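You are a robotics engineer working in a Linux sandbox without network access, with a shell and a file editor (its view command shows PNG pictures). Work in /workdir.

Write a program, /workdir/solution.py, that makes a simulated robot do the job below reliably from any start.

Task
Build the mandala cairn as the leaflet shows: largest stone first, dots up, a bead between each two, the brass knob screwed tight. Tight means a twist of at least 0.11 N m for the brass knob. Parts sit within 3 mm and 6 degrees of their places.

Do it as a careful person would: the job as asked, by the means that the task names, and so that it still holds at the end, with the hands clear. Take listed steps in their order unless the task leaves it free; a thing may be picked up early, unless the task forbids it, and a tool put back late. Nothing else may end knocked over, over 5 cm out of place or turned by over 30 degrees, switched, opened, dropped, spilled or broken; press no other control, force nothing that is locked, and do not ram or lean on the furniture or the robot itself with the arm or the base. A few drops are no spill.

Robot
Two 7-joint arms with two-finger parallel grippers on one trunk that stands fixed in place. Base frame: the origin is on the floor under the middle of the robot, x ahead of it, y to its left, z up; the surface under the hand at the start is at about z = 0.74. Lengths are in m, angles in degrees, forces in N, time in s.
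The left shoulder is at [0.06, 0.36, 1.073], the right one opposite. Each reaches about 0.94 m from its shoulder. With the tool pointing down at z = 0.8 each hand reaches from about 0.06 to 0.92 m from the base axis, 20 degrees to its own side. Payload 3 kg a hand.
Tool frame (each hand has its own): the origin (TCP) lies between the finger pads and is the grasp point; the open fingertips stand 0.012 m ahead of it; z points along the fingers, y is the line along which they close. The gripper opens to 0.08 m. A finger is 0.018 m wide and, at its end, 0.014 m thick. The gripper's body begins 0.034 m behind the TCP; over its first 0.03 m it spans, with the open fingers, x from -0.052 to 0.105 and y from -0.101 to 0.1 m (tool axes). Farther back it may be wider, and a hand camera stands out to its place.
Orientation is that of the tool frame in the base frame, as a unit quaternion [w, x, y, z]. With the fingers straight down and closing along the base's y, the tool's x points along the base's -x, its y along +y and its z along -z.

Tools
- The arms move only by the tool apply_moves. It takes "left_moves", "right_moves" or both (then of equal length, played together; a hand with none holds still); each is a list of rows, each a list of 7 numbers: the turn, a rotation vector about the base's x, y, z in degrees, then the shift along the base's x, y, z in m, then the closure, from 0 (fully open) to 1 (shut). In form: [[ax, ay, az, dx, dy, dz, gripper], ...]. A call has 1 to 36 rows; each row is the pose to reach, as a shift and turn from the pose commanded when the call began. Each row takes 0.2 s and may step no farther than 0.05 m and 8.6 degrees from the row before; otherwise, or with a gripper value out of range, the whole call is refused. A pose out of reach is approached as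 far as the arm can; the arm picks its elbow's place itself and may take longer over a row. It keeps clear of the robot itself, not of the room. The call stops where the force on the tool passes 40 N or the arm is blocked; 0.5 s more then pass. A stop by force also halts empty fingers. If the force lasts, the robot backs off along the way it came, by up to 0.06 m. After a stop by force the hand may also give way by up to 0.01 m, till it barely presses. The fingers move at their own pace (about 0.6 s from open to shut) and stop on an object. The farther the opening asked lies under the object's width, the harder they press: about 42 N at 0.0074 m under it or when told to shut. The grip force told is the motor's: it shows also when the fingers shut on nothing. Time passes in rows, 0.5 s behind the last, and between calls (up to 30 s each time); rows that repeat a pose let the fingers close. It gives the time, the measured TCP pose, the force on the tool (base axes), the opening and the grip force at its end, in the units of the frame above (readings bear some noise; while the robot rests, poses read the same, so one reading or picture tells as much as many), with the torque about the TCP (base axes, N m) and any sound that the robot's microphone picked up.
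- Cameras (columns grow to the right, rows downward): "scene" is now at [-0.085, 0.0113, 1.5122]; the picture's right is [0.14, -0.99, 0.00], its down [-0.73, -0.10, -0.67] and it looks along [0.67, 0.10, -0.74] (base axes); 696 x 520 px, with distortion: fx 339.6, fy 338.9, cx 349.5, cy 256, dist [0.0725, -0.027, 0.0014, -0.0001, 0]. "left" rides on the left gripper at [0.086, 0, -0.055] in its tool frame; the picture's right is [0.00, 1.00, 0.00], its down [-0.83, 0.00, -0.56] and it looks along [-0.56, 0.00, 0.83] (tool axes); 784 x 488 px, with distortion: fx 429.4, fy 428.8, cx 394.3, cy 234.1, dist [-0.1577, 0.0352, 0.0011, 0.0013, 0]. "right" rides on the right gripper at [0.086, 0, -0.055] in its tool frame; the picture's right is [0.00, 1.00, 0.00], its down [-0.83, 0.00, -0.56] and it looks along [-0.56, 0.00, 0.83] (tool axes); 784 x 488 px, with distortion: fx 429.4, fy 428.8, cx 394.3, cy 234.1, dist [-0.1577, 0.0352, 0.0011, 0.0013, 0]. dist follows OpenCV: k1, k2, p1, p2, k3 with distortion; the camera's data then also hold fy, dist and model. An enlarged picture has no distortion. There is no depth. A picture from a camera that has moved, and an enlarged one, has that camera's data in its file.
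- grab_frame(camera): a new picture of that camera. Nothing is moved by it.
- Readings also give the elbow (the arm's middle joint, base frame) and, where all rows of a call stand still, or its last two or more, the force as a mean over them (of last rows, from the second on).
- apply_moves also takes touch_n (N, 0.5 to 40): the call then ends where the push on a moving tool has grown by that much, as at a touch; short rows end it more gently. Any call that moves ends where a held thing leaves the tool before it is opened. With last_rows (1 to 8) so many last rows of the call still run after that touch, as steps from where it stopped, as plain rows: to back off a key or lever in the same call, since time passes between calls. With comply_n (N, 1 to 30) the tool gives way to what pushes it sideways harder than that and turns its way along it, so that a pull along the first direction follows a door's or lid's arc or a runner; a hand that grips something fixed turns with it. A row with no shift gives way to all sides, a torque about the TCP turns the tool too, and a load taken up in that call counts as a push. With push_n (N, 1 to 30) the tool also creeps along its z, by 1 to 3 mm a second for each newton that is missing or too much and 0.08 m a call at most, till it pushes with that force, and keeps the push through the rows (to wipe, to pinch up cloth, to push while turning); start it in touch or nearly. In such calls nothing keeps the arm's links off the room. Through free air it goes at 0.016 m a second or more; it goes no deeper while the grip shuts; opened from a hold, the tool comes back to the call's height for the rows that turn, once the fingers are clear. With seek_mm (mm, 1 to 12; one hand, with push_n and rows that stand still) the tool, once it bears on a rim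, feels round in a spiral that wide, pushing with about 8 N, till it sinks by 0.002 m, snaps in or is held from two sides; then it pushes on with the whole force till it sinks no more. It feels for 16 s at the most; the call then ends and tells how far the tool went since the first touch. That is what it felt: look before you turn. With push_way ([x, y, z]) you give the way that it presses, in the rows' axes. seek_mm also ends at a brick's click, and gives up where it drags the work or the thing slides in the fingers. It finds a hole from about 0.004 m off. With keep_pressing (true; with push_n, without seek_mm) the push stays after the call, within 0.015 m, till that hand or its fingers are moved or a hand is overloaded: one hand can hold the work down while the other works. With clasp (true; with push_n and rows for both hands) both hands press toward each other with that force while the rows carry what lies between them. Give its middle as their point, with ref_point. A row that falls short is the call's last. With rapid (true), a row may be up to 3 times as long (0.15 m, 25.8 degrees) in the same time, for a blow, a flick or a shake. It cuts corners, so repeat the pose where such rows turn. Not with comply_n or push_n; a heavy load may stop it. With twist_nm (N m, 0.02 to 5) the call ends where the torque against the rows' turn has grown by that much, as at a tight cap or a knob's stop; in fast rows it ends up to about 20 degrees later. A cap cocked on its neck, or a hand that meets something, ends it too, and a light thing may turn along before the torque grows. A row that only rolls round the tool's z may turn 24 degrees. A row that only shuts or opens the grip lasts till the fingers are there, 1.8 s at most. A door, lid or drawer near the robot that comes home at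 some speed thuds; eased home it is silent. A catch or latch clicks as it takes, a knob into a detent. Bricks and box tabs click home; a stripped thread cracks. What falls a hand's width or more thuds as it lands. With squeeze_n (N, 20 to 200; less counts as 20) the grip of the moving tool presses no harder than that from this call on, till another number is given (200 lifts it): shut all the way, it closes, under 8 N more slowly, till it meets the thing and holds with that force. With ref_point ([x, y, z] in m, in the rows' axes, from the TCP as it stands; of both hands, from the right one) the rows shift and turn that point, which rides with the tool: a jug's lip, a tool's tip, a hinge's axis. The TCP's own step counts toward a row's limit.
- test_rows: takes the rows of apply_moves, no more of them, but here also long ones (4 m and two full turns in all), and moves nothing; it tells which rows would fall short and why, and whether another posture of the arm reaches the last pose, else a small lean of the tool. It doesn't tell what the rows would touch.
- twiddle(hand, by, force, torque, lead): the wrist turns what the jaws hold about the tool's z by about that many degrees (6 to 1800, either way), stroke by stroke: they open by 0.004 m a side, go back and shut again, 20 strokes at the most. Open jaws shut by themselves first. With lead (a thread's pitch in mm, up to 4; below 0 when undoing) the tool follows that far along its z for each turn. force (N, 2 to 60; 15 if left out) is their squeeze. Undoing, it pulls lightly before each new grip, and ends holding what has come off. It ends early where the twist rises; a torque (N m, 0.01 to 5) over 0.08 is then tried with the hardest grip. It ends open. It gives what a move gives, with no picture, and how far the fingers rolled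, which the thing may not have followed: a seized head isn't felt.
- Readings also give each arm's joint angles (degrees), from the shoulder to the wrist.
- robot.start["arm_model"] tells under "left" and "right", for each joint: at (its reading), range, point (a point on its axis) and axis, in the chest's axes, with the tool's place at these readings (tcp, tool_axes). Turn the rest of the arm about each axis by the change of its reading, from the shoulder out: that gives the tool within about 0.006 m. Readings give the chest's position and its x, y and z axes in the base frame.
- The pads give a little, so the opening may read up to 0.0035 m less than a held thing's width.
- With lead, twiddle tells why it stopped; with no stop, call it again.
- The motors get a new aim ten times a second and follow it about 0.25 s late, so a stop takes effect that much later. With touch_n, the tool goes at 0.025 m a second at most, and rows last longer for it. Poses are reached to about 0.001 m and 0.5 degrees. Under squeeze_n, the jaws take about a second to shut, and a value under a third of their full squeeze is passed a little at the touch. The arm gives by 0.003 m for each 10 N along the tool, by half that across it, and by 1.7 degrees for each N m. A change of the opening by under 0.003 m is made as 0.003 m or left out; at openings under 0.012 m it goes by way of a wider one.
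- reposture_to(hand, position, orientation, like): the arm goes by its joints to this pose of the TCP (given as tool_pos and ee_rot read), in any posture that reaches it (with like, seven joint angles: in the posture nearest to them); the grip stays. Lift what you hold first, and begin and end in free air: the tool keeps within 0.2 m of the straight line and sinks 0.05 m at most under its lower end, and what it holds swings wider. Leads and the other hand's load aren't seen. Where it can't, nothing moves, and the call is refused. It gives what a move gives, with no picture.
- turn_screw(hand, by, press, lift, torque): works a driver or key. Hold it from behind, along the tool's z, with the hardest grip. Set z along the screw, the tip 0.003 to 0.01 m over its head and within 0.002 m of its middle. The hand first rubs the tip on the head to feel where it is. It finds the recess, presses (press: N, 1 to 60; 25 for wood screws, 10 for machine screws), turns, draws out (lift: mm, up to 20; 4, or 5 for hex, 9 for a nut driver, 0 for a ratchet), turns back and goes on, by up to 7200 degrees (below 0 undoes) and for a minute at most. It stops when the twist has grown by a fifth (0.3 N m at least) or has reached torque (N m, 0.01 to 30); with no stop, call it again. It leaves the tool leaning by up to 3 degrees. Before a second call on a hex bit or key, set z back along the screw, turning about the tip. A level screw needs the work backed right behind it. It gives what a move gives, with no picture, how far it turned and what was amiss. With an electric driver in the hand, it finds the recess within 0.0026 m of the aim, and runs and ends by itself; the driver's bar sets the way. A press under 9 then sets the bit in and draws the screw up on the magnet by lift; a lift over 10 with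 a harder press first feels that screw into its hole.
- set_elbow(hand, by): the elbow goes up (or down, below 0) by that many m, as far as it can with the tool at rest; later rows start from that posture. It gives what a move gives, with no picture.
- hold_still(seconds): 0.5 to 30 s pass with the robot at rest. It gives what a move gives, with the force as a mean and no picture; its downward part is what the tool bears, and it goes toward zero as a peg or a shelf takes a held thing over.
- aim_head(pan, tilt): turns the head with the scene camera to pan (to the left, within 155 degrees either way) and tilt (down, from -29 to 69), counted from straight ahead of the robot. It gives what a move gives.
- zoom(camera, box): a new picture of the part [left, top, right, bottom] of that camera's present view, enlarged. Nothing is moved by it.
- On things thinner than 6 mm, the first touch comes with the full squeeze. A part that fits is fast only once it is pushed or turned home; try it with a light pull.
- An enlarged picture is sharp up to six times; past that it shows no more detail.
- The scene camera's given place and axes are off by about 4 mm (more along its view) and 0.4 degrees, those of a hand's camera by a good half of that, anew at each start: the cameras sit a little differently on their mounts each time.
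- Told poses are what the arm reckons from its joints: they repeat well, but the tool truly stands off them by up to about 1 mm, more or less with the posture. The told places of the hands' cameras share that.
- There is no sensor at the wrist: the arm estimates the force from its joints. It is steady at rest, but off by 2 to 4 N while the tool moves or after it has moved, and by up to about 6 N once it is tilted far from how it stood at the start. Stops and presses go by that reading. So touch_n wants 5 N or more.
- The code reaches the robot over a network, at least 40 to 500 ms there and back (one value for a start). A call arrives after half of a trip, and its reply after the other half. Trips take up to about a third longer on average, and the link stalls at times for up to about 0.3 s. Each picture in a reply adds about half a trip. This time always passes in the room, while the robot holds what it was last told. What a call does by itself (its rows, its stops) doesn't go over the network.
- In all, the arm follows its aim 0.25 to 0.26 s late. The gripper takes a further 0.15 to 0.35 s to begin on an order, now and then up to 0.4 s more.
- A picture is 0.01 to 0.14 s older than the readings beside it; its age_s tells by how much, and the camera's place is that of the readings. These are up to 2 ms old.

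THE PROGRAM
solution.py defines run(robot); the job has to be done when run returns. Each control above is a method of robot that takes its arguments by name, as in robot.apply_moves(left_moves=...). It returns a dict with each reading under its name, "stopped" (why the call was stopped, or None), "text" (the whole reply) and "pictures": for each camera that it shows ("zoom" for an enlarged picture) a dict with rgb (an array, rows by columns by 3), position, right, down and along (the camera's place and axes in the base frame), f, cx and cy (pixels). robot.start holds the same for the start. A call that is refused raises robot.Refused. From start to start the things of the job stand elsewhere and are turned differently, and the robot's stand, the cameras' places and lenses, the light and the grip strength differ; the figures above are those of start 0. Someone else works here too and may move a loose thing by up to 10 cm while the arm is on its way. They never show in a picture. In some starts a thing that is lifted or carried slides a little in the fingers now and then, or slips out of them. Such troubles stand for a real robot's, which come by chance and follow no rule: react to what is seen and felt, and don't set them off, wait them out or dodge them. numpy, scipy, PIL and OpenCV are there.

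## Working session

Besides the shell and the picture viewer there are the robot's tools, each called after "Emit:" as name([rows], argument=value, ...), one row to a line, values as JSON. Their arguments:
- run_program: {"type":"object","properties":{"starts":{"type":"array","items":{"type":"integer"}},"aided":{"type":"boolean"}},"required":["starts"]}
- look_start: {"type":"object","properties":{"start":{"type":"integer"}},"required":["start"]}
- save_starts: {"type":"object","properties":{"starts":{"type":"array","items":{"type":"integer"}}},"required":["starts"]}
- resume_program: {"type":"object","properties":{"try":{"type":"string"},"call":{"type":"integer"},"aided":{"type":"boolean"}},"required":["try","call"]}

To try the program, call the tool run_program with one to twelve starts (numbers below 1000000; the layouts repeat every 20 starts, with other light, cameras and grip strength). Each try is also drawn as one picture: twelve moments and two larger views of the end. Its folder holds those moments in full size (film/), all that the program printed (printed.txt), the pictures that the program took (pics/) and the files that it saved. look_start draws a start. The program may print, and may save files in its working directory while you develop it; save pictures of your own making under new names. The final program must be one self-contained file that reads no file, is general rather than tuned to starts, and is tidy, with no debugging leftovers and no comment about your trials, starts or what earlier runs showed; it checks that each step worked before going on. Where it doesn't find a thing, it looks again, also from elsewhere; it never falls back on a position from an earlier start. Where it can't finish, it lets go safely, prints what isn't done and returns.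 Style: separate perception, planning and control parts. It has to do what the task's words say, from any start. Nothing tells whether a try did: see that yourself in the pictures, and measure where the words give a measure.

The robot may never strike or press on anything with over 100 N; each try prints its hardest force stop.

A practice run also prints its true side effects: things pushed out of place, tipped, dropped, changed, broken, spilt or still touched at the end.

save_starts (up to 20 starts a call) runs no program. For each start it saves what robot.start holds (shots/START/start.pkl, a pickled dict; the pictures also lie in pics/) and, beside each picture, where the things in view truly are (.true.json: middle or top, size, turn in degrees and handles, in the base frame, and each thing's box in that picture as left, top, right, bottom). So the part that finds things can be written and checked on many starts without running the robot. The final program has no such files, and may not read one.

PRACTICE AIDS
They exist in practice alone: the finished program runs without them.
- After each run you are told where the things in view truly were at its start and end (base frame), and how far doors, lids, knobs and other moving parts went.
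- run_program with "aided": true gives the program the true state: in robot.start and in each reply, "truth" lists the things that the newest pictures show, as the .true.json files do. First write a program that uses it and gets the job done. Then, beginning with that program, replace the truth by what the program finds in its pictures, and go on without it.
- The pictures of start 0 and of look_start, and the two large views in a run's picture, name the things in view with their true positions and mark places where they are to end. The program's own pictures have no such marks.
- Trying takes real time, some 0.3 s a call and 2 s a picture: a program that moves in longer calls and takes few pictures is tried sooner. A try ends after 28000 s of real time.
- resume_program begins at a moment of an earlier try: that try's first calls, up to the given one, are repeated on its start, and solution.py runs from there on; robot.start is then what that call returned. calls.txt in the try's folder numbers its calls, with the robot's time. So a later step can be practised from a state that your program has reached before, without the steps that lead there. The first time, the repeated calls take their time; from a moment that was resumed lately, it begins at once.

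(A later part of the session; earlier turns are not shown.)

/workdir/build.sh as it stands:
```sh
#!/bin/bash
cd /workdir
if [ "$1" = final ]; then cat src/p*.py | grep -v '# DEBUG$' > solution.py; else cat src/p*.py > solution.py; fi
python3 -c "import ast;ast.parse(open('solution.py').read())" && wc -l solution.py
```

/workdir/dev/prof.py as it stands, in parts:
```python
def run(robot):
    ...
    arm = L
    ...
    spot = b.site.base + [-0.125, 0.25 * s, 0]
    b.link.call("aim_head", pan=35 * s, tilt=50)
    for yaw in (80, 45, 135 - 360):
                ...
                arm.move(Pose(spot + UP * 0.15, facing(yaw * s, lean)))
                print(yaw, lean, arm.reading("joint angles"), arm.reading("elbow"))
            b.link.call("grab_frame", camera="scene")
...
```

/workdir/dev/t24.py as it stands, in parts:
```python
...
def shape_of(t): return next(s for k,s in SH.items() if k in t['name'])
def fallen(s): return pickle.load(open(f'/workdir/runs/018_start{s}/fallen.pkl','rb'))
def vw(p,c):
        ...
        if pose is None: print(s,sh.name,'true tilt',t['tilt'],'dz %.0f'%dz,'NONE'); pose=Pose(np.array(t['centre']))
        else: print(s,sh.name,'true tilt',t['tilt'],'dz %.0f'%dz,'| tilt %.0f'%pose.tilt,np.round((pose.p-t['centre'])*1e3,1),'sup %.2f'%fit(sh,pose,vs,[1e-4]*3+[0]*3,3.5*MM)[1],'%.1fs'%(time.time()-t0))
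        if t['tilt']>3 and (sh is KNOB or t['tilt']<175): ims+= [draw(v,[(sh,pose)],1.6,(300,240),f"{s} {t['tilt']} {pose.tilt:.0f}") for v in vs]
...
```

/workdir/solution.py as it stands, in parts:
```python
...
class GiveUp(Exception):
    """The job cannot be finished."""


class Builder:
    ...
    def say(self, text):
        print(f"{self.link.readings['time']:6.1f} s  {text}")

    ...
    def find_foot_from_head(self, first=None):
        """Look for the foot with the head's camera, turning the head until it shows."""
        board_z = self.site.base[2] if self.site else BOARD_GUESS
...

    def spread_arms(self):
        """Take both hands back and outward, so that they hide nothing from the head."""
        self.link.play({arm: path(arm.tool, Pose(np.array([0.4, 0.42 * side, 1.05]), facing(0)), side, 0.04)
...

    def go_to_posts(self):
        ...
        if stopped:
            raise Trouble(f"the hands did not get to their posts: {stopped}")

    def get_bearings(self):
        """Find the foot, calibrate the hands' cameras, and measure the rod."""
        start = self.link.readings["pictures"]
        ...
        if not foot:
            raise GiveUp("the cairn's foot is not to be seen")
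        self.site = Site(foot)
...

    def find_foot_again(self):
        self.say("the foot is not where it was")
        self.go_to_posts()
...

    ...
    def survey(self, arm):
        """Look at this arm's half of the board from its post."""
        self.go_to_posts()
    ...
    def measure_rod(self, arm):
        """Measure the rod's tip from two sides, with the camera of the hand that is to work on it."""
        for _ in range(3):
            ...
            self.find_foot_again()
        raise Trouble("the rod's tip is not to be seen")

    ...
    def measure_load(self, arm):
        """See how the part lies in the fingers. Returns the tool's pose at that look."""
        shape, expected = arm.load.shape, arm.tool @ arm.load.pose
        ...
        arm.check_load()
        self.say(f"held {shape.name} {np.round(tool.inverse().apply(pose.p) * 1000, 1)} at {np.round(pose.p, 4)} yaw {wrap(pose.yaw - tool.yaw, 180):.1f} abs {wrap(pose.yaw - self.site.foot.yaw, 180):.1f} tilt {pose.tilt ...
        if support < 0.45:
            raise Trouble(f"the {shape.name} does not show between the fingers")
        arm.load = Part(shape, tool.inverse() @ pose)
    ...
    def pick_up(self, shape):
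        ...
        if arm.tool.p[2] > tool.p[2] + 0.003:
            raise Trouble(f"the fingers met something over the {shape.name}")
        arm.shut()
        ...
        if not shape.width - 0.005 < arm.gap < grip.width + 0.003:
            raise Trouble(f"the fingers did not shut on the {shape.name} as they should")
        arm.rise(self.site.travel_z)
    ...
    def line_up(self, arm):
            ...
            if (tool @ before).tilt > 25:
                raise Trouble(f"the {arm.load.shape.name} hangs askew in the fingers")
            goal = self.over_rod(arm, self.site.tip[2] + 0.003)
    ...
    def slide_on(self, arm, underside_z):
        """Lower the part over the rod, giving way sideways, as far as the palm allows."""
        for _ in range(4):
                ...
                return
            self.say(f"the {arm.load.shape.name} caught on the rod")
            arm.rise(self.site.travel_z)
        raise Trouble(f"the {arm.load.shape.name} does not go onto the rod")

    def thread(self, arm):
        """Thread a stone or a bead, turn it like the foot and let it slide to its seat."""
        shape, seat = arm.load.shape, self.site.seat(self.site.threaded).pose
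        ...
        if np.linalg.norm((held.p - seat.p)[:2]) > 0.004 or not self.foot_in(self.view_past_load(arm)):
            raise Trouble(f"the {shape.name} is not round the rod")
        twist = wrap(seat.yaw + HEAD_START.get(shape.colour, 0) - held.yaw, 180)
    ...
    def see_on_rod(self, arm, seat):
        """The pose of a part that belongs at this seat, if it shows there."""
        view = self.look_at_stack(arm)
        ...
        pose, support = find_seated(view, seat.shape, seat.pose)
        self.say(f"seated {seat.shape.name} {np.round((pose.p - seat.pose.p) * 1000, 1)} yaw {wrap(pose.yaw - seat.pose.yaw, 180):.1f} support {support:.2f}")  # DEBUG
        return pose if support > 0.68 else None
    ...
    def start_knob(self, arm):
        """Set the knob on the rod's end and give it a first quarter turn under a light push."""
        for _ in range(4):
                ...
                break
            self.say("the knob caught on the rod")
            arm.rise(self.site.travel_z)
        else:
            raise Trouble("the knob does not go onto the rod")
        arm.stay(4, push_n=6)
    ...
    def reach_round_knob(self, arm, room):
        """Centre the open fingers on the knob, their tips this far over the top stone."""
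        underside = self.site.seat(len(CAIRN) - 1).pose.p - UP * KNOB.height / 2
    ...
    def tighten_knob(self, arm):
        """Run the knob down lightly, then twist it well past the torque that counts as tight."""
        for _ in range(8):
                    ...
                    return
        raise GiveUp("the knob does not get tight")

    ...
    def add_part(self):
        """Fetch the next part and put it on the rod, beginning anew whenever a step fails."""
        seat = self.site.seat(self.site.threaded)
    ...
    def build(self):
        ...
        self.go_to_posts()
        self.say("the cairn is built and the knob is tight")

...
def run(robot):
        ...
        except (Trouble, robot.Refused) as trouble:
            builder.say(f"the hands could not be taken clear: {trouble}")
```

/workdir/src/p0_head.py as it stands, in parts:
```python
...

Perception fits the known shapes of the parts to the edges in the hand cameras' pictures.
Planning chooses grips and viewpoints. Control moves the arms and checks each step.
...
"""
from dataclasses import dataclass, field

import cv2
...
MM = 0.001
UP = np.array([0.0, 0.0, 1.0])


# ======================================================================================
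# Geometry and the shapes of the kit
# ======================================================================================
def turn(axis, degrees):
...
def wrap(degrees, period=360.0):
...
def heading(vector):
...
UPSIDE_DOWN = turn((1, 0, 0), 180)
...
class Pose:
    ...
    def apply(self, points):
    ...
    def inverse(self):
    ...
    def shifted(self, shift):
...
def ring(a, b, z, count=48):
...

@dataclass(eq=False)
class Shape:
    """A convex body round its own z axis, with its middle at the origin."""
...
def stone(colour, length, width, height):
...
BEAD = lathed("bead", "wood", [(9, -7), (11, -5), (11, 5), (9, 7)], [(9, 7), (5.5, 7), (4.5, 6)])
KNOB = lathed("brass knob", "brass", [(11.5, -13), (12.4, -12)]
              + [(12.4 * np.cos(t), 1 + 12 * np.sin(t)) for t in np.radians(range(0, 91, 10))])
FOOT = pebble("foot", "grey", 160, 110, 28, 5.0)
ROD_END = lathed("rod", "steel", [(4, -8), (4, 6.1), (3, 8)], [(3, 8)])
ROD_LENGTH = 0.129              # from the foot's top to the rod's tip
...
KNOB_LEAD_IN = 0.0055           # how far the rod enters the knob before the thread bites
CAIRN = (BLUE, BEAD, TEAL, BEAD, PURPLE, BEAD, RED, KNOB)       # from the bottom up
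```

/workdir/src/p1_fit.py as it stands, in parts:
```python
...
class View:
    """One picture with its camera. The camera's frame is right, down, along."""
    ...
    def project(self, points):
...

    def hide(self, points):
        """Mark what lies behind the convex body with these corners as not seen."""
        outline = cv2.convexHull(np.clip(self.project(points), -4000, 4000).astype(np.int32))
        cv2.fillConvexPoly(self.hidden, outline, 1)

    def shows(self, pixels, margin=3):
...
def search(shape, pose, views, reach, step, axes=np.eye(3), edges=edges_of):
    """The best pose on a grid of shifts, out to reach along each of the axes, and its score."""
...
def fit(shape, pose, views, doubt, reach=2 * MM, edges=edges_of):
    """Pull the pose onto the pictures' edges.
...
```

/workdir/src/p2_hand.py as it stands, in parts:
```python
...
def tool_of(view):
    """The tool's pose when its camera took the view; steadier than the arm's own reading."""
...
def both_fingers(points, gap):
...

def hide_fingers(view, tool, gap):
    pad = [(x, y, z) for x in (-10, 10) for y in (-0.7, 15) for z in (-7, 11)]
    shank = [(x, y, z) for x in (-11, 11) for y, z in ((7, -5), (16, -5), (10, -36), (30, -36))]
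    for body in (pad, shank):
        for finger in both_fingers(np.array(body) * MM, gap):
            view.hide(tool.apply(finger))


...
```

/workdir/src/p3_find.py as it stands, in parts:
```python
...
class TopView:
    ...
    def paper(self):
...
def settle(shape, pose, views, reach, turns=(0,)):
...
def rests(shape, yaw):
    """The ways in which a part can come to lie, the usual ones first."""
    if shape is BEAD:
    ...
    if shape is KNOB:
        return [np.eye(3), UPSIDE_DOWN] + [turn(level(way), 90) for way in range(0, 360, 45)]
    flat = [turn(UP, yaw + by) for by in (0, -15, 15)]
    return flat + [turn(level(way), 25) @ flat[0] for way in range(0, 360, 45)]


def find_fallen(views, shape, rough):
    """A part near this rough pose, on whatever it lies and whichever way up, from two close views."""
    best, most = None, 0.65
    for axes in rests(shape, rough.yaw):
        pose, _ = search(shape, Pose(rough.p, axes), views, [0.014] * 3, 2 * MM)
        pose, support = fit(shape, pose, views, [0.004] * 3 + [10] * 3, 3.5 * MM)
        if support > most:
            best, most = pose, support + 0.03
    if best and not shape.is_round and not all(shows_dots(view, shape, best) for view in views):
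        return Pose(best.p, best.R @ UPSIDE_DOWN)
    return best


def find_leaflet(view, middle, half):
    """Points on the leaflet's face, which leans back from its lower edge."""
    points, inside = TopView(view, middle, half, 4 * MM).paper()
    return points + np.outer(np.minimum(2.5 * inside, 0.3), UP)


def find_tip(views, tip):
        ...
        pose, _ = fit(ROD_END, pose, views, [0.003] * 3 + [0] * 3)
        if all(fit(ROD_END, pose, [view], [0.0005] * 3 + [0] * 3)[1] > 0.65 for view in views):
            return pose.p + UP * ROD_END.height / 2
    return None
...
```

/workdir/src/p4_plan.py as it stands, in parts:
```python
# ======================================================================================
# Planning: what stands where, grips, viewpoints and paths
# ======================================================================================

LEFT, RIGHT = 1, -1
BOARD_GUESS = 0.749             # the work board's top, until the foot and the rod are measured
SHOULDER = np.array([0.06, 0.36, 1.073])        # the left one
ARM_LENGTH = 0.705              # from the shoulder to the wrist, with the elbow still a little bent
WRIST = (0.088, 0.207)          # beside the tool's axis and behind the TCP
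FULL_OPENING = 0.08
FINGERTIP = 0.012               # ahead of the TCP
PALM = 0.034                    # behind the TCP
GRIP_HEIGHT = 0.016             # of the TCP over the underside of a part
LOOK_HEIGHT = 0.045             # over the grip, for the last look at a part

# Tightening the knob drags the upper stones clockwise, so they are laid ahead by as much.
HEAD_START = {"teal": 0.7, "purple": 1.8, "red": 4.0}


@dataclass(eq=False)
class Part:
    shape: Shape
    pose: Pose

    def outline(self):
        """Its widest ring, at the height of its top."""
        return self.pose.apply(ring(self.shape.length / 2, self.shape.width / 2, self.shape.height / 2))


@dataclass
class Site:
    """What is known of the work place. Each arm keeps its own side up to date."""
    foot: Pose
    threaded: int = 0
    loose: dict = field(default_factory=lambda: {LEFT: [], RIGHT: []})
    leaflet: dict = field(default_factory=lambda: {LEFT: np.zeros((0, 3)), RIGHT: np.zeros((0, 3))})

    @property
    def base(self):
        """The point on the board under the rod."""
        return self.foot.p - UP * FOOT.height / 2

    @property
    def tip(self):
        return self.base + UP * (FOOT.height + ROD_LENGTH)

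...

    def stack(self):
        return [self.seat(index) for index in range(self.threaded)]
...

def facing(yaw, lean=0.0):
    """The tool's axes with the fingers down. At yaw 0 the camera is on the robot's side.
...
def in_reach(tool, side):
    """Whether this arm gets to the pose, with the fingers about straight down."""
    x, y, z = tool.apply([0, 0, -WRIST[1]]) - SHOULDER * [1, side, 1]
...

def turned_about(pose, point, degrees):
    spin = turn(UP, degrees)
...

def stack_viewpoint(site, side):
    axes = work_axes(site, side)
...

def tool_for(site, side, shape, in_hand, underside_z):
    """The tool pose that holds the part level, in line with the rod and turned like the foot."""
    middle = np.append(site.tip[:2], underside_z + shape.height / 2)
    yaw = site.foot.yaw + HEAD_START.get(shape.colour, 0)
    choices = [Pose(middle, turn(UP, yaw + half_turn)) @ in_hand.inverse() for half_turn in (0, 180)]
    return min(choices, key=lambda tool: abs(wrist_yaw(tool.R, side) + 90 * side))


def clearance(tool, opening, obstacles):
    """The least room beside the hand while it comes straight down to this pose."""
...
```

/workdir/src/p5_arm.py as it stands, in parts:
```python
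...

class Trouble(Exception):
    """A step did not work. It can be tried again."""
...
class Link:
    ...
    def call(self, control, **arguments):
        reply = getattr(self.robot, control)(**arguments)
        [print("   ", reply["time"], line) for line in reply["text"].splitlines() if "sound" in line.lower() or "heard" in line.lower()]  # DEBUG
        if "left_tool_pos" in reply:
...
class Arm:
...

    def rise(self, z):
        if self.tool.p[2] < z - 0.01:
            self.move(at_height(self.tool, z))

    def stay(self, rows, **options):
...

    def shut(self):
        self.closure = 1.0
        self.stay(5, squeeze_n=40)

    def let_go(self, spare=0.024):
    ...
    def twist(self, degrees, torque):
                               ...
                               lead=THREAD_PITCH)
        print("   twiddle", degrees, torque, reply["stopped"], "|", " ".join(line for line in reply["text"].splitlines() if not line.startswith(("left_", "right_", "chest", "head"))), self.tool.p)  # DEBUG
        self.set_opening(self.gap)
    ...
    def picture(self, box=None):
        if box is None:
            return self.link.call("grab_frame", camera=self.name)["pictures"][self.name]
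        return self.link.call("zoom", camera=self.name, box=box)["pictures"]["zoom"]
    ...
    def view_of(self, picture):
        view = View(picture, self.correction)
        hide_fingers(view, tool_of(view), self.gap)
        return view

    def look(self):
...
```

View /workdir/pics/a.png

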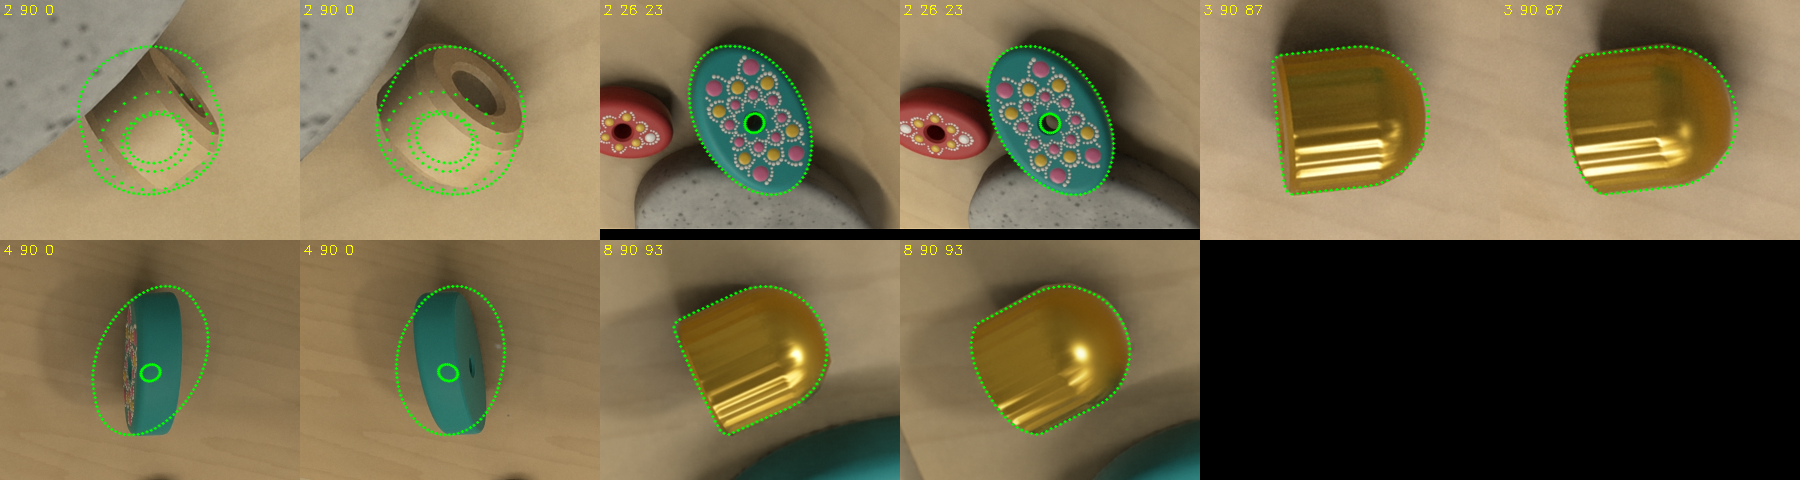

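```bash
cd /workdir && python3 - <<'E'
def sub(path, old, new, count=1):
    s=open(path).read(); assert old in s, (path, old[:60]); open(path,'w').write(s.replace(old,new,count))
f='src/p3_find.py'
sub(f,'''        pose, support = fit(shape, pose, views, [0.004] * 3 + [10] * 3, 3.5 * MM)
''','''        pose, _ = fit(shape, pose, views, [0.004] * 3 + [10] * 3, 3.5 * MM)
        support = np.mean(supports(shape, pose, views, 3.5 * MM))
''')
sub(f,'''        if all(fit(ROD_END, pose, [view], [0.0005] * 3 + [0] * 3)[1] > 0.65 for view in views):
''','''        if min(supports(ROD_END, pose, views)) > 0.65:
''')
f='src/p1_fit.py'
s=open(f).read().rstrip('\n')
s+='''


def supports(shape, pose, views, reach=2 * MM):
    """How well each view bears the pose out, allowing for a little error in its camera's place."""
    return [fit(shape, pose, [view], [0.0005] * 3 + [0] * 3, reach)[1] for view in views]
'''
open(f,'w').write(s)
E
sed -i 's/fit(sh,pose,vs,\[1e-4\]\*3+\[0\]\*3,3.5\*MM)\[1\]/np.mean(supports(sh,pose,vs,3.5*MM))/; s/if t\[.tilt.\]>3 and (sh is KNOB or t\[.tilt.\]<175): ims/if (s,sh) in ((2,KNOB),(9,BEAD),(1,TEAL),(7,RED),(2,RED)): ims/' dev/t24.py; python3 dev/t24.py | awk '{print $1,$2,$(NF-1),$NF}' | tr '\n' ';'
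```

```text
1 blue 0.91 2.4s;1 purple 0.99 2.5s;1 bead 0.95 0.5s;1 teal 0.94 2.2s;1 red 0.98 2.4s;2 bead 0.96 0.5s;2 purple 1.00 2.3s;2 bead 4 NONE;2 teal 0.75 2.3s;2 red 0.83 2.2s;2 brass 0.94 1.7s;3 blue 0.90 2.3s;3 purple 0.99 2.2s;3 bead 0.95 0.6s;3 teal 0.95 2.0s;3 red 0.82 2.1s;3 brass 0.83 1.6s;4 purple 0.91 2.2s;4 bead 0.95 0.5s;4 teal 15 NONE;4 red 0.94 2.1s;4 brass 0.92 1.0s;7 purple 0.98 1.4s;7 bead 0.93 0.5s;7 red 0.99 2.3s;8 blue 0.88 2.2s;8 purple 0.88 2.2s;8 bead 0.95 0.5s;8 red 0.97 2.4s;8 brass 0.88 1.7s;9 purple 0.97 2.1s;9 bead 0.83 0.5s;9 teal 0.88 2.0s;9 bead 0 NONE;9 red 0.94 2.2s;
```

View /workdir/pics/a.png

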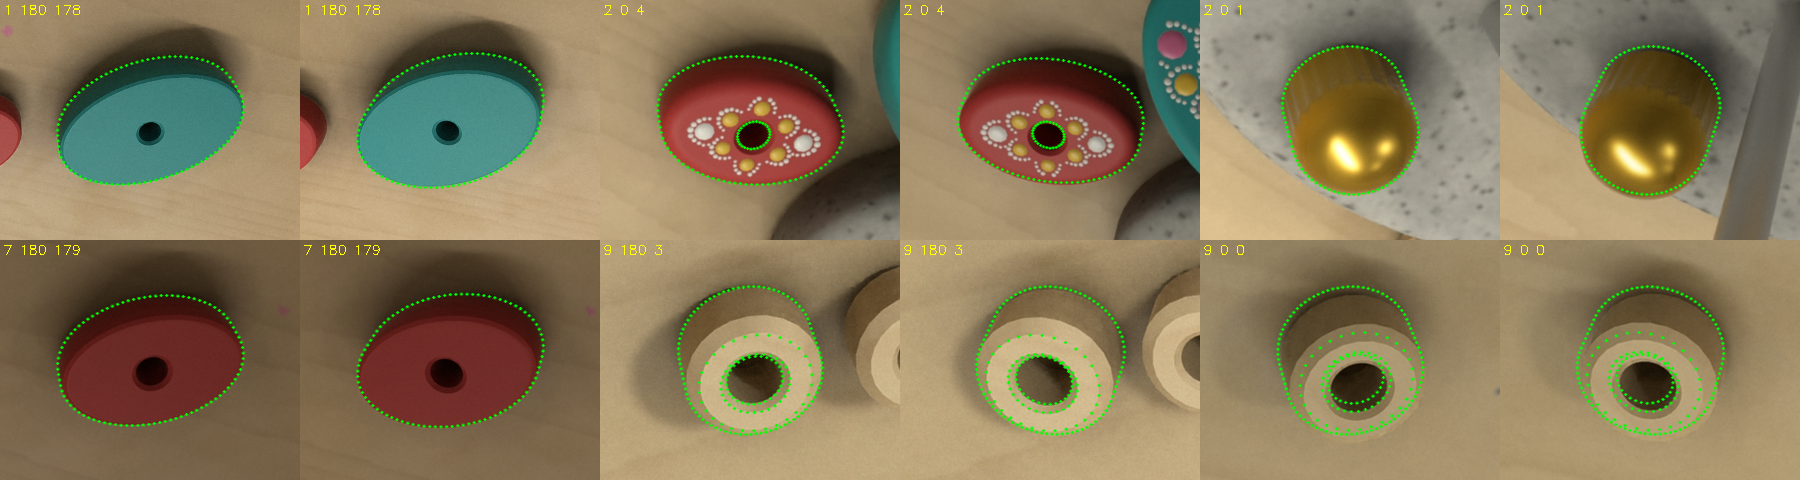

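```bash
cd /workdir && sed -i 's/views, \[0.014\] \* 3, 2 \* MM)/views, [0.014] * 3, shape.width \/ 16)/' src/p3_find.py && python3 dev/t24.py | awk '{print $1,$2,$6,$(NF-1),$NF}' | tr '\n' ';'; cat > dev/t25.py <<'E'
exec(open('/workdir/dev/t24.py').read().split("if __name__")[0])
d=fallen(9)
for c in d['close']:
    t=c['truth']; sh=shape_of(t)
    if sh is not BEAD: continue
    vs=[vw(p,d['corr'][c['side']]) for p in c['pics']]
    for step in (1,1.4,2):
        pose,sc=search(sh,Pose(c['rough']),vs,[0.014]*3,step*MM)
        p2,_=fit(sh,pose,vs,[0.004]*3+[10]*3,3.5*MM)
        print(step,(pose.p-t['centre'])*1e3,sc,(p2.p-t['centre'])*1e3,p2.tilt,supports(sh,p2,vs,3.5*MM))
E
python3 dev/t25.py
```

```text
1 blue 0 0.91 1.1s;1 purple 180 0.99 1.3s;1 bead dz 0.95 1.1s;1 teal 180 0.94 1.3s;1 red 180 0.98 1.6s;2 bead dz 0.97 1.0s;2 purple 180 1.00 1.3s;2 bead dz 4 NONE;2 teal 26 0.75 1.2s;2 red 0 0.85 1.7s;2 brass 0 0.94 2.6s;3 blue 0 0.90 1.1s;3 purple 180 0.99 1.2s;3 bead dz 0.95 1.0s;3 teal 180 0.95 1.3s;3 red 0 0.82 1.7s;3 brass 90 0.83 3.2s;4 purple 0 0.91 1.4s;4 bead dz 0.94 1.0s;4 teal 90 15 NONE;4 red 180 0.94 1.7s;4 brass 0 0.92 3.0s;7 purple 180 0.98 1.3s;7 bead dz 0.92 1.0s;7 red 180 0.99 1.7s;8 blue 0 0.88 1.1s;8 purple 0 0.88 1.3s;8 bead dz 0.94 1.0s;8 red 180 0.97 1.8s;8 brass 90 0.88 3.2s;9 purple 180 0.97 1.3s;9 bead dz 0.82 1.1s;9 teal 0 0.88 1.4s;9 bead dz 0 NONE;9 red 0 0.94 1.7s;1 [-2.4151  0.1869  1.6063] 0.6257583804621553 [-2.3515  0.2085  2.4892] 2.4999366340702305 [0.8611111111111112, 0.8444444444444444]
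1.4 [-2.8151  0.9869  2.4063] 0.6657099468936393 [-2.393   0.2219  2.5113] 2.7178637370606853 [0.8555555555555555, 0.8333333333333334]
2 [-3.4151  1.1869  3.6063] 0.6584373996283533 [-2.4003  0.2377  2.5017] 2.8846494137014873 [0.8444444444444444, 0.8222222222222222]
1 [ 1.4125  0.7598 -0.5802] 0.586565244368128 [0.7987 0.7657 0.8531] 0.5416864862594547 [0.9444444444444444, 0.9444444444444444]
1.4 [ 0.6125  0.3598 -5.5802] 0.6104305943187119 [ 1.1648  0.8397 -6.4671] 1.6041189042906039 [0.4222222222222222, 0.36666666666666664]
2 [ 2.4125  1.7598 -8.5802] 0.6059238799076725 [ 0.5942  1.0279 -7.6016] 8.74773283477929 [0.4222222222222222, 0.39444444444444443]
```

```bash
cd /workdir && python3 - <<'E'
def sub(path, old, new, count=1):
    s=open(path).read(); assert old in s, (path, old[:60]); open(path,'w').write(s.replace(old,new,count))
f='src/p3_find.py'
s=open(f).read()
a=s.index('def find_fallen('); b=s.index('def find_leaflet(')
s=s[:a]+'''def find_fallen(views, shape, rough):
    """A part near this rough pose, on whatever it lies and whichever way up, from two close views."""
    tried = []
    for axes in rests(shape, rough.yaw):
        for rise in np.linspace(-0.012, 0.012, 5):
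            pose = Pose(rough.p + UP * rise, axes)
            pose, _ = search(shape, pose, views, [0.016, 0.016, 0.003], shape.width / 16)
            pose, _ = fit(shape, pose, views, [0.004] * 3 + [10] * 3, 3.5 * MM)
            tried.append((pose, np.mean(supports(shape, pose, views, 3.5 * MM))))
    pose, support = max(tried, key=lambda found: found[1] - 0.03 * (found[0].tilt > 8))
    if support < 0.65:
        return None
    if shape.is_round or all(shows_dots(view, shape, pose) for view in views):
        return pose
    return Pose(pose.p, pose.R @ UPSIDE_DOWN)


'''+s[b:]
s=s.replace('"""The ways in which a part can come to lie, the usual ones first."""','"""The ways in which a part can come to lie; for a stone, leave aside which face is up."""')
s=s.replace('for way in range(0, 360, 45)]\n\n\ndef find_fallen','for way in range(0, 360, 60)]\n\n\ndef find_fallen')
open(f,'w').write(s)
E
python3 dev/t24.py | awk '{$3="";$4="";print}' | sed 's/  */ /g' | grep -v "^[0-9] [a-z]* [0-9]* 0 dz 0 | tilt [0-2] "
```

```text
1 blue tilt 0 dz 0 | tilt 1 [ 1.2 0.6 -0.2] sup 0.91 3.0s
1 purple tilt 180 dz 0 | tilt 179 [1.3 0.1 1.3] sup 0.99 2.7s
1 bead 0 dz 28 | tilt 1 [ 1. -0.4 0.1] sup 0.96 1.6s
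1 teal tilt 180 dz -0 | tilt 178 [ 1. -0.5 1.8] sup 0.95 3.2s
1 red tilt 180 dz -0 | tilt 178 [ 0.3 -0.1 1.2] sup 0.98 3.6s
2 bead 0 dz 0 | tilt 1 [-0.7 0. -0.1] sup 0.97 1.6s
2 purple tilt 180 dz 0 | tilt 179 [-0.8 -0.4 0.5] sup 1.00 3.5s
2 bead 90 dz 4 NONE
2 teal tilt 26 dz 14 | tilt 23 [-0.1 -0.2 -0.2] sup 0.76 3.2s
2 red tilt 0 dz -0 | tilt 4 [-0.2 -1.4 0.8] sup 0.85 3.8s
2 brass tilt 0 dz 28 | tilt 0 [-1.1 -1.3 0.7] sup 0.96 5.2s
3 blue tilt 0 dz 0 | tilt 1 [-0.4 -0.6 -1.3] sup 0.90 3.1s
3 purple tilt 180 dz 0 | tilt 178 [-0.1 -0.5 0.3] sup 0.99 3.3s
3 bead 0 dz 28 | tilt 1 [-1.1 -0.4 0.6] sup 0.95 1.6s
3 teal tilt 180 dz -0 | tilt 179 [-0.6 0.5 1.1] sup 0.95 3.1s
3 red tilt 0 dz -0 | tilt 2 [-0.3 0. -0.9] sup 0.83 3.8s
3 brass tilt 90 dz 0 | tilt 88 [-0.5 0.2 -1.2] sup 0.84 5.3s
4 purple tilt 0 dz 0 | tilt 1 [-1.2 0.2 -0.6] sup 0.94 3.5s
4 bead 0 dz 0 | tilt 1 [-1.6 0.8 0.8] sup 0.96 1.6s
4 teal tilt 90 dz 15 NONE
4 red tilt 180 dz -0 | tilt 178 [1. 1.9 1.8] sup 0.94 3.8s
4 brass tilt 0 dz -9 | tilt 1 [1.7 1. 1.3] sup 0.92 5.6s
7 purple tilt 180 dz 0 | tilt 177 [ 0.1 -1.8 0.5] sup 0.97 3.5s
7 bead 0 dz 28 | tilt 1 [ 0.4 -1.5 0.5] sup 0.92 1.8s
7 red tilt 180 dz -0 | tilt 178 [0.3 0.6 1.2] sup 0.99 3.9s
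8 blue tilt 0 dz 0 | tilt 2 [ 1.5 -0.1 -0.4] sup 0.88 3.0s
8 purple tilt 0 dz -9 | tilt 2 [ 1.3 0.5 -0.8] sup 0.88 3.3s
8 bead 0 dz 28 | tilt 1 [ 0.7 -0.4 1.1] sup 0.94 1.5s
8 red tilt 180 dz -0 | tilt 178 [1. 0.3 1.6] sup 0.97 3.9s
8 brass tilt 90 dz 0 | tilt 93 [ 1.8 0. -1.4] sup 0.88 5.5s
9 purple tilt 180 dz 0 | tilt 178 [-0.2 -0.4 0.7] sup 0.96 3.4s
9 bead 180 dz 0 | tilt 3 [-2.4 0.2 2.5] sup 0.85 1.7s
9 teal tilt 0 dz -0 | tilt 1 [ 1.6 -0.1 0.5] sup 0.90 3.0s
9 bead 0 dz 0 | tilt 1 [0.8 0.8 0.9] sup 0.95 1.5s
9 red tilt 0 dz -0 | tilt 2 [1.5 0.4 0.6] sup 0.94 2.6s
```

```bash
cd /workdir && python3 - <<'E'
def sub(path, old, new, count=1):
    s=open(path).read(); assert old in s, (path, old[:60]); open(path,'w').write(s.replace(old,new,count))
# ---------------- model
f='src/p0_head.py'
sub(f,'from dataclasses import dataclass, field\n','import copy\nfrom dataclasses import dataclass, field\n')
sub(f,'UP = np.array([0.0, 0.0, 1.0])\n','UP = np.array([0.0, 0.0, 1.0])\nLEFT, RIGHT = 1, -1\n')
sub(f,'# Geometry and the shapes of the kit','# The model: geometry, the shapes of the kit, and what stands where')
s=open(f).read().rstrip('\n')
s+='''
BOARD_GUESS = 0.749             # the work board's top, until the foot and the rod are measured


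@dataclass(eq=False)
class Part:
    shape: Shape
    pose: Pose

    @property
    def top(self):
        return self.pose.p + UP * self.shape.height / 2

    def body(self, scale=1.0):
        return self.pose.apply(self.shape.hull * scale)

    def outline(self):
        """Its widest ring, at the height of its top."""
        return self.pose.apply(ring(self.shape.length / 2, self.shape.width / 2, self.shape.height / 2))

    def lies_under(self, point):
        x, y, _ = self.pose.inverse().apply(point)
        return np.hypot(x / self.shape.length, y / self.shape.width) < 0.55


@dataclass
class Site:
    """What is known of the work place. Each arm keeps its own side up to date."""
    foot: Pose
    threaded: int = 0
    loose: dict = field(default_factory=lambda: {LEFT: [], RIGHT: []})
    leaflet: dict = field(default_factory=lambda: {LEFT: np.zeros((0, 3)), RIGHT: np.zeros((0, 3))})

    @property
    def base(self):
        """The point on the board under the rod."""
        return self.foot.p - UP * FOOT.height / 2

    @property
    def tip(self):
        return self.base + UP * (FOOT.height + ROD_LENGTH)

    def seat(self, index):
        """The place of the part with this number in the finished cairn."""
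        shape = CAIRN[index]
        height = FOOT.height + sum(below.height for below in CAIRN[:index]) + shape.height / 2
        return Part(shape, Pose(self.base + UP * height, self.foot.R))

    def stack(self):
        return [self.seat(index) for index in range(self.threaded)]

    def rod(self, from_z=0.0):
        """Points round the rod, from its tip down to the foot or to this height."""
        length = min(self.tip[2] - from_z, ROD_LENGTH)
        return self.tip + np.vstack([ring(5 * MM, 5 * MM, z, 12) for z in np.linspace(-length, 0, 33)])

    def above(self, z):
        """The bodies of the rod and of the parts on it, as far as they stand higher than z."""
        return [self.rod(z)] + [part.body(1.12) for part in self.stack() if part.pose.p[2] > z]

    def wanted(self):
        """The shapes of which a part still lies loose."""
        return list({shape.name: shape for shape in CAIRN[self.threaded:]}.values())

    def obstacles(self, taken):
        """Points that a hand has to keep clear of while it handles this part."""
        others = [part for parts in self.loose.values() for part in parts
                  if part.shape is not taken.shape
                  or (part.shape is BEAD and np.linalg.norm(part.pose.p - taken.pose.p) > 0.02)]
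        others += [Part(FOOT, self.foot), *self.stack()]
        return np.vstack([part.outline() for part in others] + [self.rod(), *self.leaflet.values()])

    def on_board(self, part):
        """The part as it lies flat on the board with its top up, or None if it lies otherwise."""
        middle = np.append(part.pose.p[:2], self.base[2] + part.shape.height / 2)
        if part.pose.tilt > 8 or abs(part.pose.p[2] - middle[2]) > 0.0045:
            return None
        return Part(part.shape, Pose(middle, turn(UP, part.pose.yaw)))
'''
open(f,'w').write(s)

f='src/p1_fit.py'
sub(f,'''    def hide(self, points):
        """Mark what lies behind the convex body with these corners as not seen."""
        outline = cv2.convexHull(np.clip(self.project(points), -4000, 4000).astype(np.int32))
        cv2.fillConvexPoly(self.hidden, outline, 1)
''','''    def without(self, bodies):
        """This view, less what is hidden by the convex bodies with these corners."""
        view = copy.copy(self)
        view.hidden = self.hidden.copy()
        for body in bodies:
            outline = cv2.convexHull(np.clip(self.project(body), -4000, 4000).astype(np.int32))
            cv2.fillConvexPoly(view.hidden, outline, 1)
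        return view
''')
f='src/p2_hand.py'
sub(f,'def hide_fingers(view, tool, gap):','def without_fingers(view, gap):')
sub(f,'''    for body in (pad, shank):
        for finger in both_fingers(np.array(body) * MM, gap):
            view.hide(tool.apply(finger))
''','''    return view.without(tool_of(view).apply(finger) for body in (pad, shank)
                        for finger in both_fingers(np.array(body) * MM, gap))
''')
f='src/p5_arm.py'
sub(f,'''        view = View(picture, self.correction)
        hide_fingers(view, tool_of(view), self.gap)
        return view
''','''        return without_fingers(View(picture, self.correction), self.gap)
''')
sub(f,'''    def rise(self, z):
        if self.tool.p[2] < z - 0.01:
            self.move(at_height(self.tool, z))
''','''    def rise(self, site):
        """Go straight up, till the hand is clear of everything on the board."""
        goal = aloft(site, self.tool)
        if self.tool.p[2] < goal.p[2] - 0.01:
            self.move(goal)

    def come_down(self, site, goal, touch):
        """Go to the goal from above, the last stretch slowly. Tells how far over it a touch came."""
        if np.linalg.norm((goal.p - self.tool.p)[:2]) > 0.015 or angle_between(goal, self.tool) > 20:
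            self.rise(site)
            self.move(aloft(site, goal))
        self.move(goal.shifted(UP * 0.03))
        self.advance(goal, 0.005, touch_n=touch)
        return self.tool.p[2] - goal.p[2]
''')
sub(f,'''    def shut(self):
        self.closure = 1.0
        self.stay(5, squeeze_n=40)
''','''    def shut(self, squeeze):
        self.closure = 1.0
        self.stay(5, squeeze_n=squeeze)
''')
sub(f,'''        [print("   ", reply["time"], line) for line''','''        [debug(self, line) for line''')
sub(f,'''        print("   twiddle", degrees,''','''        debug(self.link, "twiddle", degrees,''')
sub(f,'''class Trouble(Exception):''','''def debug(link, *what):  # DEBUG
    open("debug.txt", "a").write(f"{link.readings['time']:6.1f} " + " ".join(map(str, what)) + "\\n")  # DEBUG
class Trouble(Exception):''')

f='src/p3_find.py'
sub(f,'''def find_leaflet(view, middle, half):
    """Points on the leaflet's face, which leans back from its lower edge."""
    points, inside = TopView(view, middle, half, 4 * MM).paper()
    return points + np.outer(np.minimum(2.5 * inside, 0.3), UP)
''','''def find_suspects(view, site, side, shape):
    """Wherever a fallen part may lie, on the cairn's level tops or round it: (rank, part)."""
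    middle = site.base + [0, 0.25 * side, 0]
    found = [(support, Part(shape, pose)) for pose, support
             in sightings(view.without(site.above(0)), shape, middle, (0.26, 0.3))]
    for ground in [Part(FOOT, site.foot), *site.stack()[::2]]:
        over = view.without(site.above(ground.top[2]))
        found += [(support + 0.5, Part(shape, pose)) for pose, support
                  in sightings(over, shape, ground.top, (0.13, 0.13), 0.004) if ground.lies_under(pose.p)]
    return found


def find_leaflet(view, middle, half):
    """Points on the leaflet's face, which leans back from its lower edge."""
    points, inside = TopView(view, middle, half, 4 * MM).paper()
    return points + np.outer(np.minimum(2.5 * inside, 0.3), UP)


def note_side(view, site, side):
    """Enter in the site what the view shows on this side of the rod."""
    middle, clear = site.base + [-0.02, 0.22 * side, 0], view.without(site.above(0))
    site.loose[side] = [Part(shape, pose) for shape in site.wanted()
                        for pose in find_parts(clear, shape, middle, (0.17, 0.24))]
    site.leaflet[side] = find_leaflet(clear, site.base + [0.2, 0.18 * side, 0], (0.1, 0.24))


def refit_foot(views, site, reach):
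    """The foot as the views show it, if it stands within reach of where it did."""
    foot, support = settle(FOOT, site.foot, [view.without(site.above(0)) for view in views], reach)
    return foot if support > 0.5 else None
''')

f='src/p4_plan.py'
s=open(f).read()
a=s.index('@dataclass(eq=False)\nclass Part'); b=s.index('def facing(')
s=s[:a]+s[b:]
s=s.replace('# Planning: what stands where, grips, viewpoints and paths','# Planning: paths, viewpoints and grips')
s=s.replace('''LEFT, RIGHT = 1, -1
BOARD_GUESS = 0.749             # the work board's top, until the foot and the rod are measured
''','')
s=s.replace('''PALM = 0.034                    # behind the TCP
''','''PALM = 0.034                    # behind the TCP
BODY = (-0.055, 0.108)          # along the tool's x, from the back of the hand to its camera
''')
s=s.replace('''    """Whether this arm gets to the pose, with the fingers about straight down."""''','''    """Whether this arm gets its wrist to where the pose needs it."""''')
s=s.replace('''def turned_about(''','''def aloft(site, tool):
    """This pose at the height where the hand carries a part clear of everything on the board."""
    return at_height(tool, site.tip[2] + 0.05 + 0.04 * np.hypot(*tool.R[:2, 2]))


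def turned_about(''')
s=s.replace('''def stack_viewpoint(''','''def part_viewpoints(site, side, point):
    """Two poses from which the camera sees a fallen part, on the way from the shoulder to it."""
    axes = facing(heading(point - SHOULDER * [1, side, 1]))
    return [aloft(site, Pose(point + axes @ [0.06, y, 0], axes)) for y in (-0.06, 0.06)]


def stack_viewpoint(''')
a=s.index('def clearance(')
s=s[:a]+'''def body_depth(axes):
    """How far under the TCP the hand's body reaches when it leans like this."""
    return -min(axes[2] @ [x, 0, -PALM] for x in BODY)


def clearance(tool, opening, obstacles):
    """The least room beside the hand while it comes straight down to this pose."""
    x, y, z = tool.inverse().apply(obstacles).T
    # fingertips, shanks, palm and camera mount: from x to x, half width along y, foremost z
    boxes = ((-0.009, 0.009, opening / 2 + 0.014, FINGERTIP), (-0.011, 0.011, opening / 2 + 0.028, -0.014),
             (-0.032, 0.032, 0.102, -PALM), (*BODY, 0.045, -PALM))
    room = 1.0
    for back, front, half_width, foremost in boxes:
        beside = np.maximum(np.maximum(back - x, x - front), np.abs(y) - half_width)
        room = min(room, beside[z < foremost + 0.003].min(initial=1.0))
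    return room


def righting(load, side):
    """The tool's axes at which a held part is set down most nearly upright, and its tilt then.

    A stone that stands on its end and leans over falls onto its underside when it is let go.
    """
    ways = [(-30, 0), (-30, -25), (100, 45)] + ([] if load.shape.is_round else [(100, 85)])
    tilts = [(Pose(np.zeros(3), facing(0, lean)) @ load.pose).tilt for _, lean in ways]
    yaw, lean = ways[int(np.argmin(tilts))]
    return facing(yaw * side, lean), min(tilts)


@dataclass
class Grip:
    tool: Pose
    lean: float
    opening: float
    width: float


def grips_on(part, liked_yaw):
    """Grips from above, all round the part and at several leans, each with what speaks against it."""
    shape = part.shape
    for lean in (0, -25, -40, -50):
        place = part.pose.p + UP * (GRIP_HEIGHT - shape.height / 2 - 0.003 * np.sin(np.radians(lean)))
        for turned in range(0, 360, 15):
            slant = 0 if shape.is_round else wrap(turned, 180)
            axes = facing(turned + (liked_yaw if shape.is_round else part.pose.yaw), lean)
            width = np.ptp(part.body() @ axes[:, 1])
            for opening in np.minimum([width + 0.024, width + 0.012], FULL_OPENING):
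                if opening - width >= 0.007:
                    cost = 0.06 * abs(slant) + 0.02 * abs(lean) + 40 * (0.024 - opening + width)
                    yield cost, Grip(Pose(place, axes), lean, opening, width)


def plan_grip(site, side, part, liked_yaw):
    """The best grip for which there is room: straight down and across a stone, if that will do."""
    obstacles, choices = site.obstacles(part), []
    for cost, grip in grips_on(part, liked_yaw):
        tool, yaw = grip.tool, wrist_yaw(grip.tool.R, side)
        if (abs(yaw + 70 * side) > 140 or not (in_reach(tool, side) and in_reach(aloft(site, tool), side))
                or tool.p[2] - body_depth(tool.R) < site.base[2] + 0.002):
            continue
        room = clearance(tool, grip.opening, obstacles)
        if room > -0.002:
            tilt = righting(Part(part.shape, tool.inverse() @ part.pose), side)[1]
            choices.append((cost + 400 * max(0.007 - room, 0) + 0.05 * tilt + abs(yaw - liked_yaw) / 200, grip))
    return min(choices, key=lambda choice: choice[0])[1] if choices else None


def plan_release(site, side, load, obstacles):
    """Where the hand sets a fallen part down: a free place along the board's near edge."""
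    axes = righting(load, side)[0]
    height = max(-np.min(load.body() @ axes[2]) - 0.002, body_depth(axes) + 0.003)

    def room(tool):
        round_load = np.linalg.norm((obstacles - tool.p)[:, :2], axis=1).min() - load.shape.length / 2
        return min(clearance(tool, FULL_OPENING, obstacles), round_load, 0.01)

    return max((Pose(site.base + [-0.125, y * side, height], axes) for y in (0.05, 0.12, 0.2, 0.33)), key=room)


def plan_pinch(site, side, seat):
    """A grip on the end of a threaded stone, leaning away from the rod, that turns it into line."""
    axes = turn(UP, HEAD_START.get(seat.shape.colour, 0)) @ work_axes(site, side)
    place = seat.pose.p + axes[:, 0] * (seat.shape.length / 2 - 0.004) + UP * (0.018 - seat.shape.height / 2)
    return Pose(place, axes @ turn((0, 1, 0), -30))
'''
open(f,'w').write(s)
E
cat > src/p6_build.py <<'E'


# ======================================================================================
# Control: the job, step by step
# ======================================================================================

ATTEMPTS = 12                   # for each part


class GiveUp(Exception):
    """The job cannot be finished."""


class Builder:
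    def __init__(self, robot):
        self.link = Link(robot)
        self.arms = {side: Arm(self.link, side) for side in (LEFT, RIGHT)}
        self.arm = self.arms[LEFT]  # the one at work; the other waits at its post
        self.site = None
        self.taken_at = None        # the tool's pose where the present load was picked up

    def say(self, text):
        print(f"{self.link.readings['time']:6.1f} s  {text}")
        debug(self.link, "##", text)  # DEBUG

    # ---------------------------------------------------------------- looking round

    def find_foot_from_head(self, first=None):
        """Look for the foot with the head's camera, turning the head until it shows."""
        board_z = self.site.base[2] if self.site else BOARD_GUESS
        foot = find_foot(View(first), board_z) if first else None
        for pan, tilt in ((0, 48), (20, 48), (-20, 48), (0, 62)):
            if foot:
                break
            self.link.call("aim_head", pan=pan, tilt=tilt)
            foot = find_foot(View(self.link.call("grab_frame", camera="scene")["pictures"]["scene"]), board_z)
        return foot

    def spread_arms(self):
        """Take both hands back and outward, so that they hide nothing from the head."""
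        self.link.play({arm: path(arm.tool, Pose(np.array([0.4, 0.42 * side, 1.05]), facing(0)), side, 0.04)
                        for side, arm in self.arms.items()})

    def go_to_posts(self):
        for arm in self.arms.values():
            arm.rise(self.site)
            if not arm.load:
                arm.set_opening(FULL_OPENING)
        away = {arm: path(arm.tool, post(self.site, side), side, 0.04)
                for side, arm in self.arms.items() if not arm.is_at(post(self.site, side))}
        stopped = self.link.play(away) if away else None
        self.arm.check_load(stopped)
        if stopped:
            raise Trouble(f"the hands did not get to their posts: {stopped}")

    def work_with(self, arm):
        if arm is not self.arm:
            self.go_to_posts()
            self.arm = arm

    def get_bearings(self):
        """Find the foot, calibrate the hands' cameras, and measure the rod."""
        start = self.link.readings["pictures"]
        foot = self.find_foot_from_head(start["scene"])
        if not foot:
            self.spread_arms()
            foot = self.find_foot_from_head()
        if not foot:
            raise GiveUp("the cairn's foot is not to be seen")
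        site = self.site = Site(foot)
        self.go_to_posts()
        views = {}
        for side, arm in self.arms.items():
            picture = arm.picture()
            arm.calibrate([start[arm.name], picture])
            views[side] = arm.view_of(picture)
        site.foot = refit_foot(views.values(), site, 0.024) or foot
        for side, view in views.items():
            note_side(view, site, side)
        self.measure_rod()
        from_above = refit_foot([self.look_at_stack()], site, 0.005) or site.foot
        debug(self.link, f"foot {np.round(site.foot.p, 4)} {site.foot.yaw:.1f} close {from_above.yaw:.1f}")  # DEBUG
        site.foot = Pose(site.foot.p, from_above.R)

    def find_foot_again(self):
        self.say("the foot is not where it was")
        self.go_to_posts()
        foot = self.find_foot_from_head()
        if not foot:
            raise Trouble("the cairn's foot is not to be seen")
        self.site.foot = foot
        self.go_to_posts()
        self.site.foot = refit_foot([arm.look() for arm in self.arms.values()], self.site, 0.024) or foot

    def measure_rod(self):
        """Measure the rod's tip from two sides, with the camera of the hand that is to work on it."""
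        arm, site = self.arm, self.site
        for _ in range(3):
            views = []
            for viewpoint in rod_viewpoints(site, arm.side):
                arm.move(viewpoint)
                views.append(arm.look_closely(site.tip - UP * np.array([[0], [0.016]]), 0.016))
            tip = find_tip(views, site.tip)
            debug(self.link, f"rod {tip if tip is None else np.round(tip, 4)}")  # DEBUG
            if tip is not None:
                site.foot = site.foot.shifted(tip - site.tip)
                return
            self.find_foot_again()
        raise Trouble("the rod's tip is not to be seen")

    def look_at_stack(self):
        self.arm.rise(self.site)
        self.arm.move(stack_viewpoint(self.site, self.arm.side))
        return self.arm.look()

    def see_on_rod(self, seat):
        """The pose of a part that belongs at this seat, if it shows there."""
        view = self.look_at_stack().without([] if seat.shape is KNOB else [self.site.rod(seat.top[2])])
        pose, support = find_seated(view, seat.shape, seat.pose)
        debug(self.link, f"seated {seat.shape.name} {np.round((pose.p - seat.pose.p) * 1000, 1)} yaw {wrap(pose.yaw - seat.pose.yaw, 180):.1f} support {support:.2f}")  # DEBUG
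        return pose if support > 0.68 else None

    # ---------------------------------------------------------------- finding a part

    def survey(self, arm):
        """Look at this arm's half of the board from its post."""
        self.go_to_posts()
        view = arm.look()
        if not refit_foot([view], self.site, 0.005):
            self.find_foot_again()
            view = arm.look()
        note_side(view, self.site, arm.side)
        return view

    def laid_out(self, shape):
        """The parts of this shape that lie flat on the board. The arm on their side is put to work."""
        def known(arm):
            return [part for part in self.site.loose[arm.side] if part.shape is shape]

        for arm in sorted(self.arms.values(), key=lambda arm: (not known(arm), arm is not self.arm)):
            self.survey(arm)
            self.work_with(arm)
            yield from known(arm)

    def suspects(self, shape):
        """Every place where such a part may lie, as seen from the posts and then from elsewhere."""
        site = self.site
        seen = [(rank + side * (part.pose.p - site.base)[1], arm, part) for side, arm in self.arms.items()
                for rank, part in find_suspects(self.survey(arm), site, side, shape)]
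        debug(self.link, "suspects", [(round(r, 2), a.name, np.round(p.pose.p, 3)) for r, a, p in seen])  # DEBUG
        for _, arm, part in sorted(seen, key=lambda found: -found[0]):
            self.work_with(arm)
            yield part
        for side, arm in self.arms.items():
            self.work_with(arm)
            for lookout in lookouts(site, side):
                arm.move(lookout)
                yield from (part for _, part in find_suspects(arm.look(), site, side, shape))

    def examined(self, shape):
        """The parts of this shape, wherever and however they lie, each after two close looks."""
        for rough in self.suspects(shape):
            viewpoints, views = part_viewpoints(self.site, self.arm.side, rough.pose.p), []
            if not all(in_reach(viewpoint, self.arm.side) for viewpoint in viewpoints):
                continue
            for viewpoint in viewpoints:
                self.arm.move(viewpoint)
                views.append(self.arm.look_closely(rough.body(), 0.025).without(self.site.above(rough.pose.p[2])))
            pose = find_fallen(views, shape, rough.pose)
            debug(self.link, "examined", np.round(rough.pose.p, 3), pose and (np.round(pose.p, 4), round(pose.tilt), round(pose.yaw)))  # DEBUG
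            if pose and np.linalg.norm((pose.p - self.site.base)[:2]) > 0.01:
                yield self.site.on_board(Part(shape, pose)) or Part(shape, pose)

    def choose(self, shape, attempt):
        """A part and a grip on it. After a mishap the search is closer and other grips are liked."""
        for part in self.examined(shape) if attempt else self.laid_out(shape):
            side = self.arm.side
            grip = plan_grip(self.site, side, part, (-60, -60, 10, -130)[attempt % 4] * side)
            debug(self.link, f"take {shape.name} {np.round(part.pose.p, 3)} {part.pose.yaw:.0f} with {self.arm.name}", grip and f"yaw {wrist_yaw(grip.tool.R, side):.0f} lean {grip.lean} opening {grip.opening:.3f} width {grip.width:.3f} room {clearance(grip.tool, grip.opening, self.site.obstacles(part)):.3f}")  # DEBUG
            if grip:
                return part, grip
        raise Trouble(f"no {shape.name} is to be seen where a hand can take it")

    # ---------------------------------------------------------------- picking up and setting down

    def look_at(self, part):
        """A last, close look at a part on the board before the hand goes down to it."""
        view, shape = self.arm.look(), part.shape
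        middle = np.append(part.pose.p[:2], self.site.base[2])
        near = [pose for pose in find_parts(view, shape, middle, (0.09, 0.09))
                if np.linalg.norm(pose.p - part.pose.p) < 0.012]
        if not near:
            raise Trouble(f"the {shape.name} is no longer where it lay")
        if not shape.is_round and not shows_dots(view, shape, near[0]):
            raise Trouble(f"the {shape.name} shows no dots")
        return Part(shape, near[0])

    def grasp(self, part, grip):
        arm, shape = self.arm, part.shape
        arm.set_opening(grip.opening)
        if arm.come_down(self.site, grip.tool, 10) > 0.004:
            raise Trouble(f"the fingers met something over the {shape.name}")
        arm.shut(40)
        self.taken_at = arm.tool
        arm.load = Part(shape, grip.tool.inverse() @ part.pose)
        if not shape.width - 0.005 < arm.gap < grip.width + 0.003:
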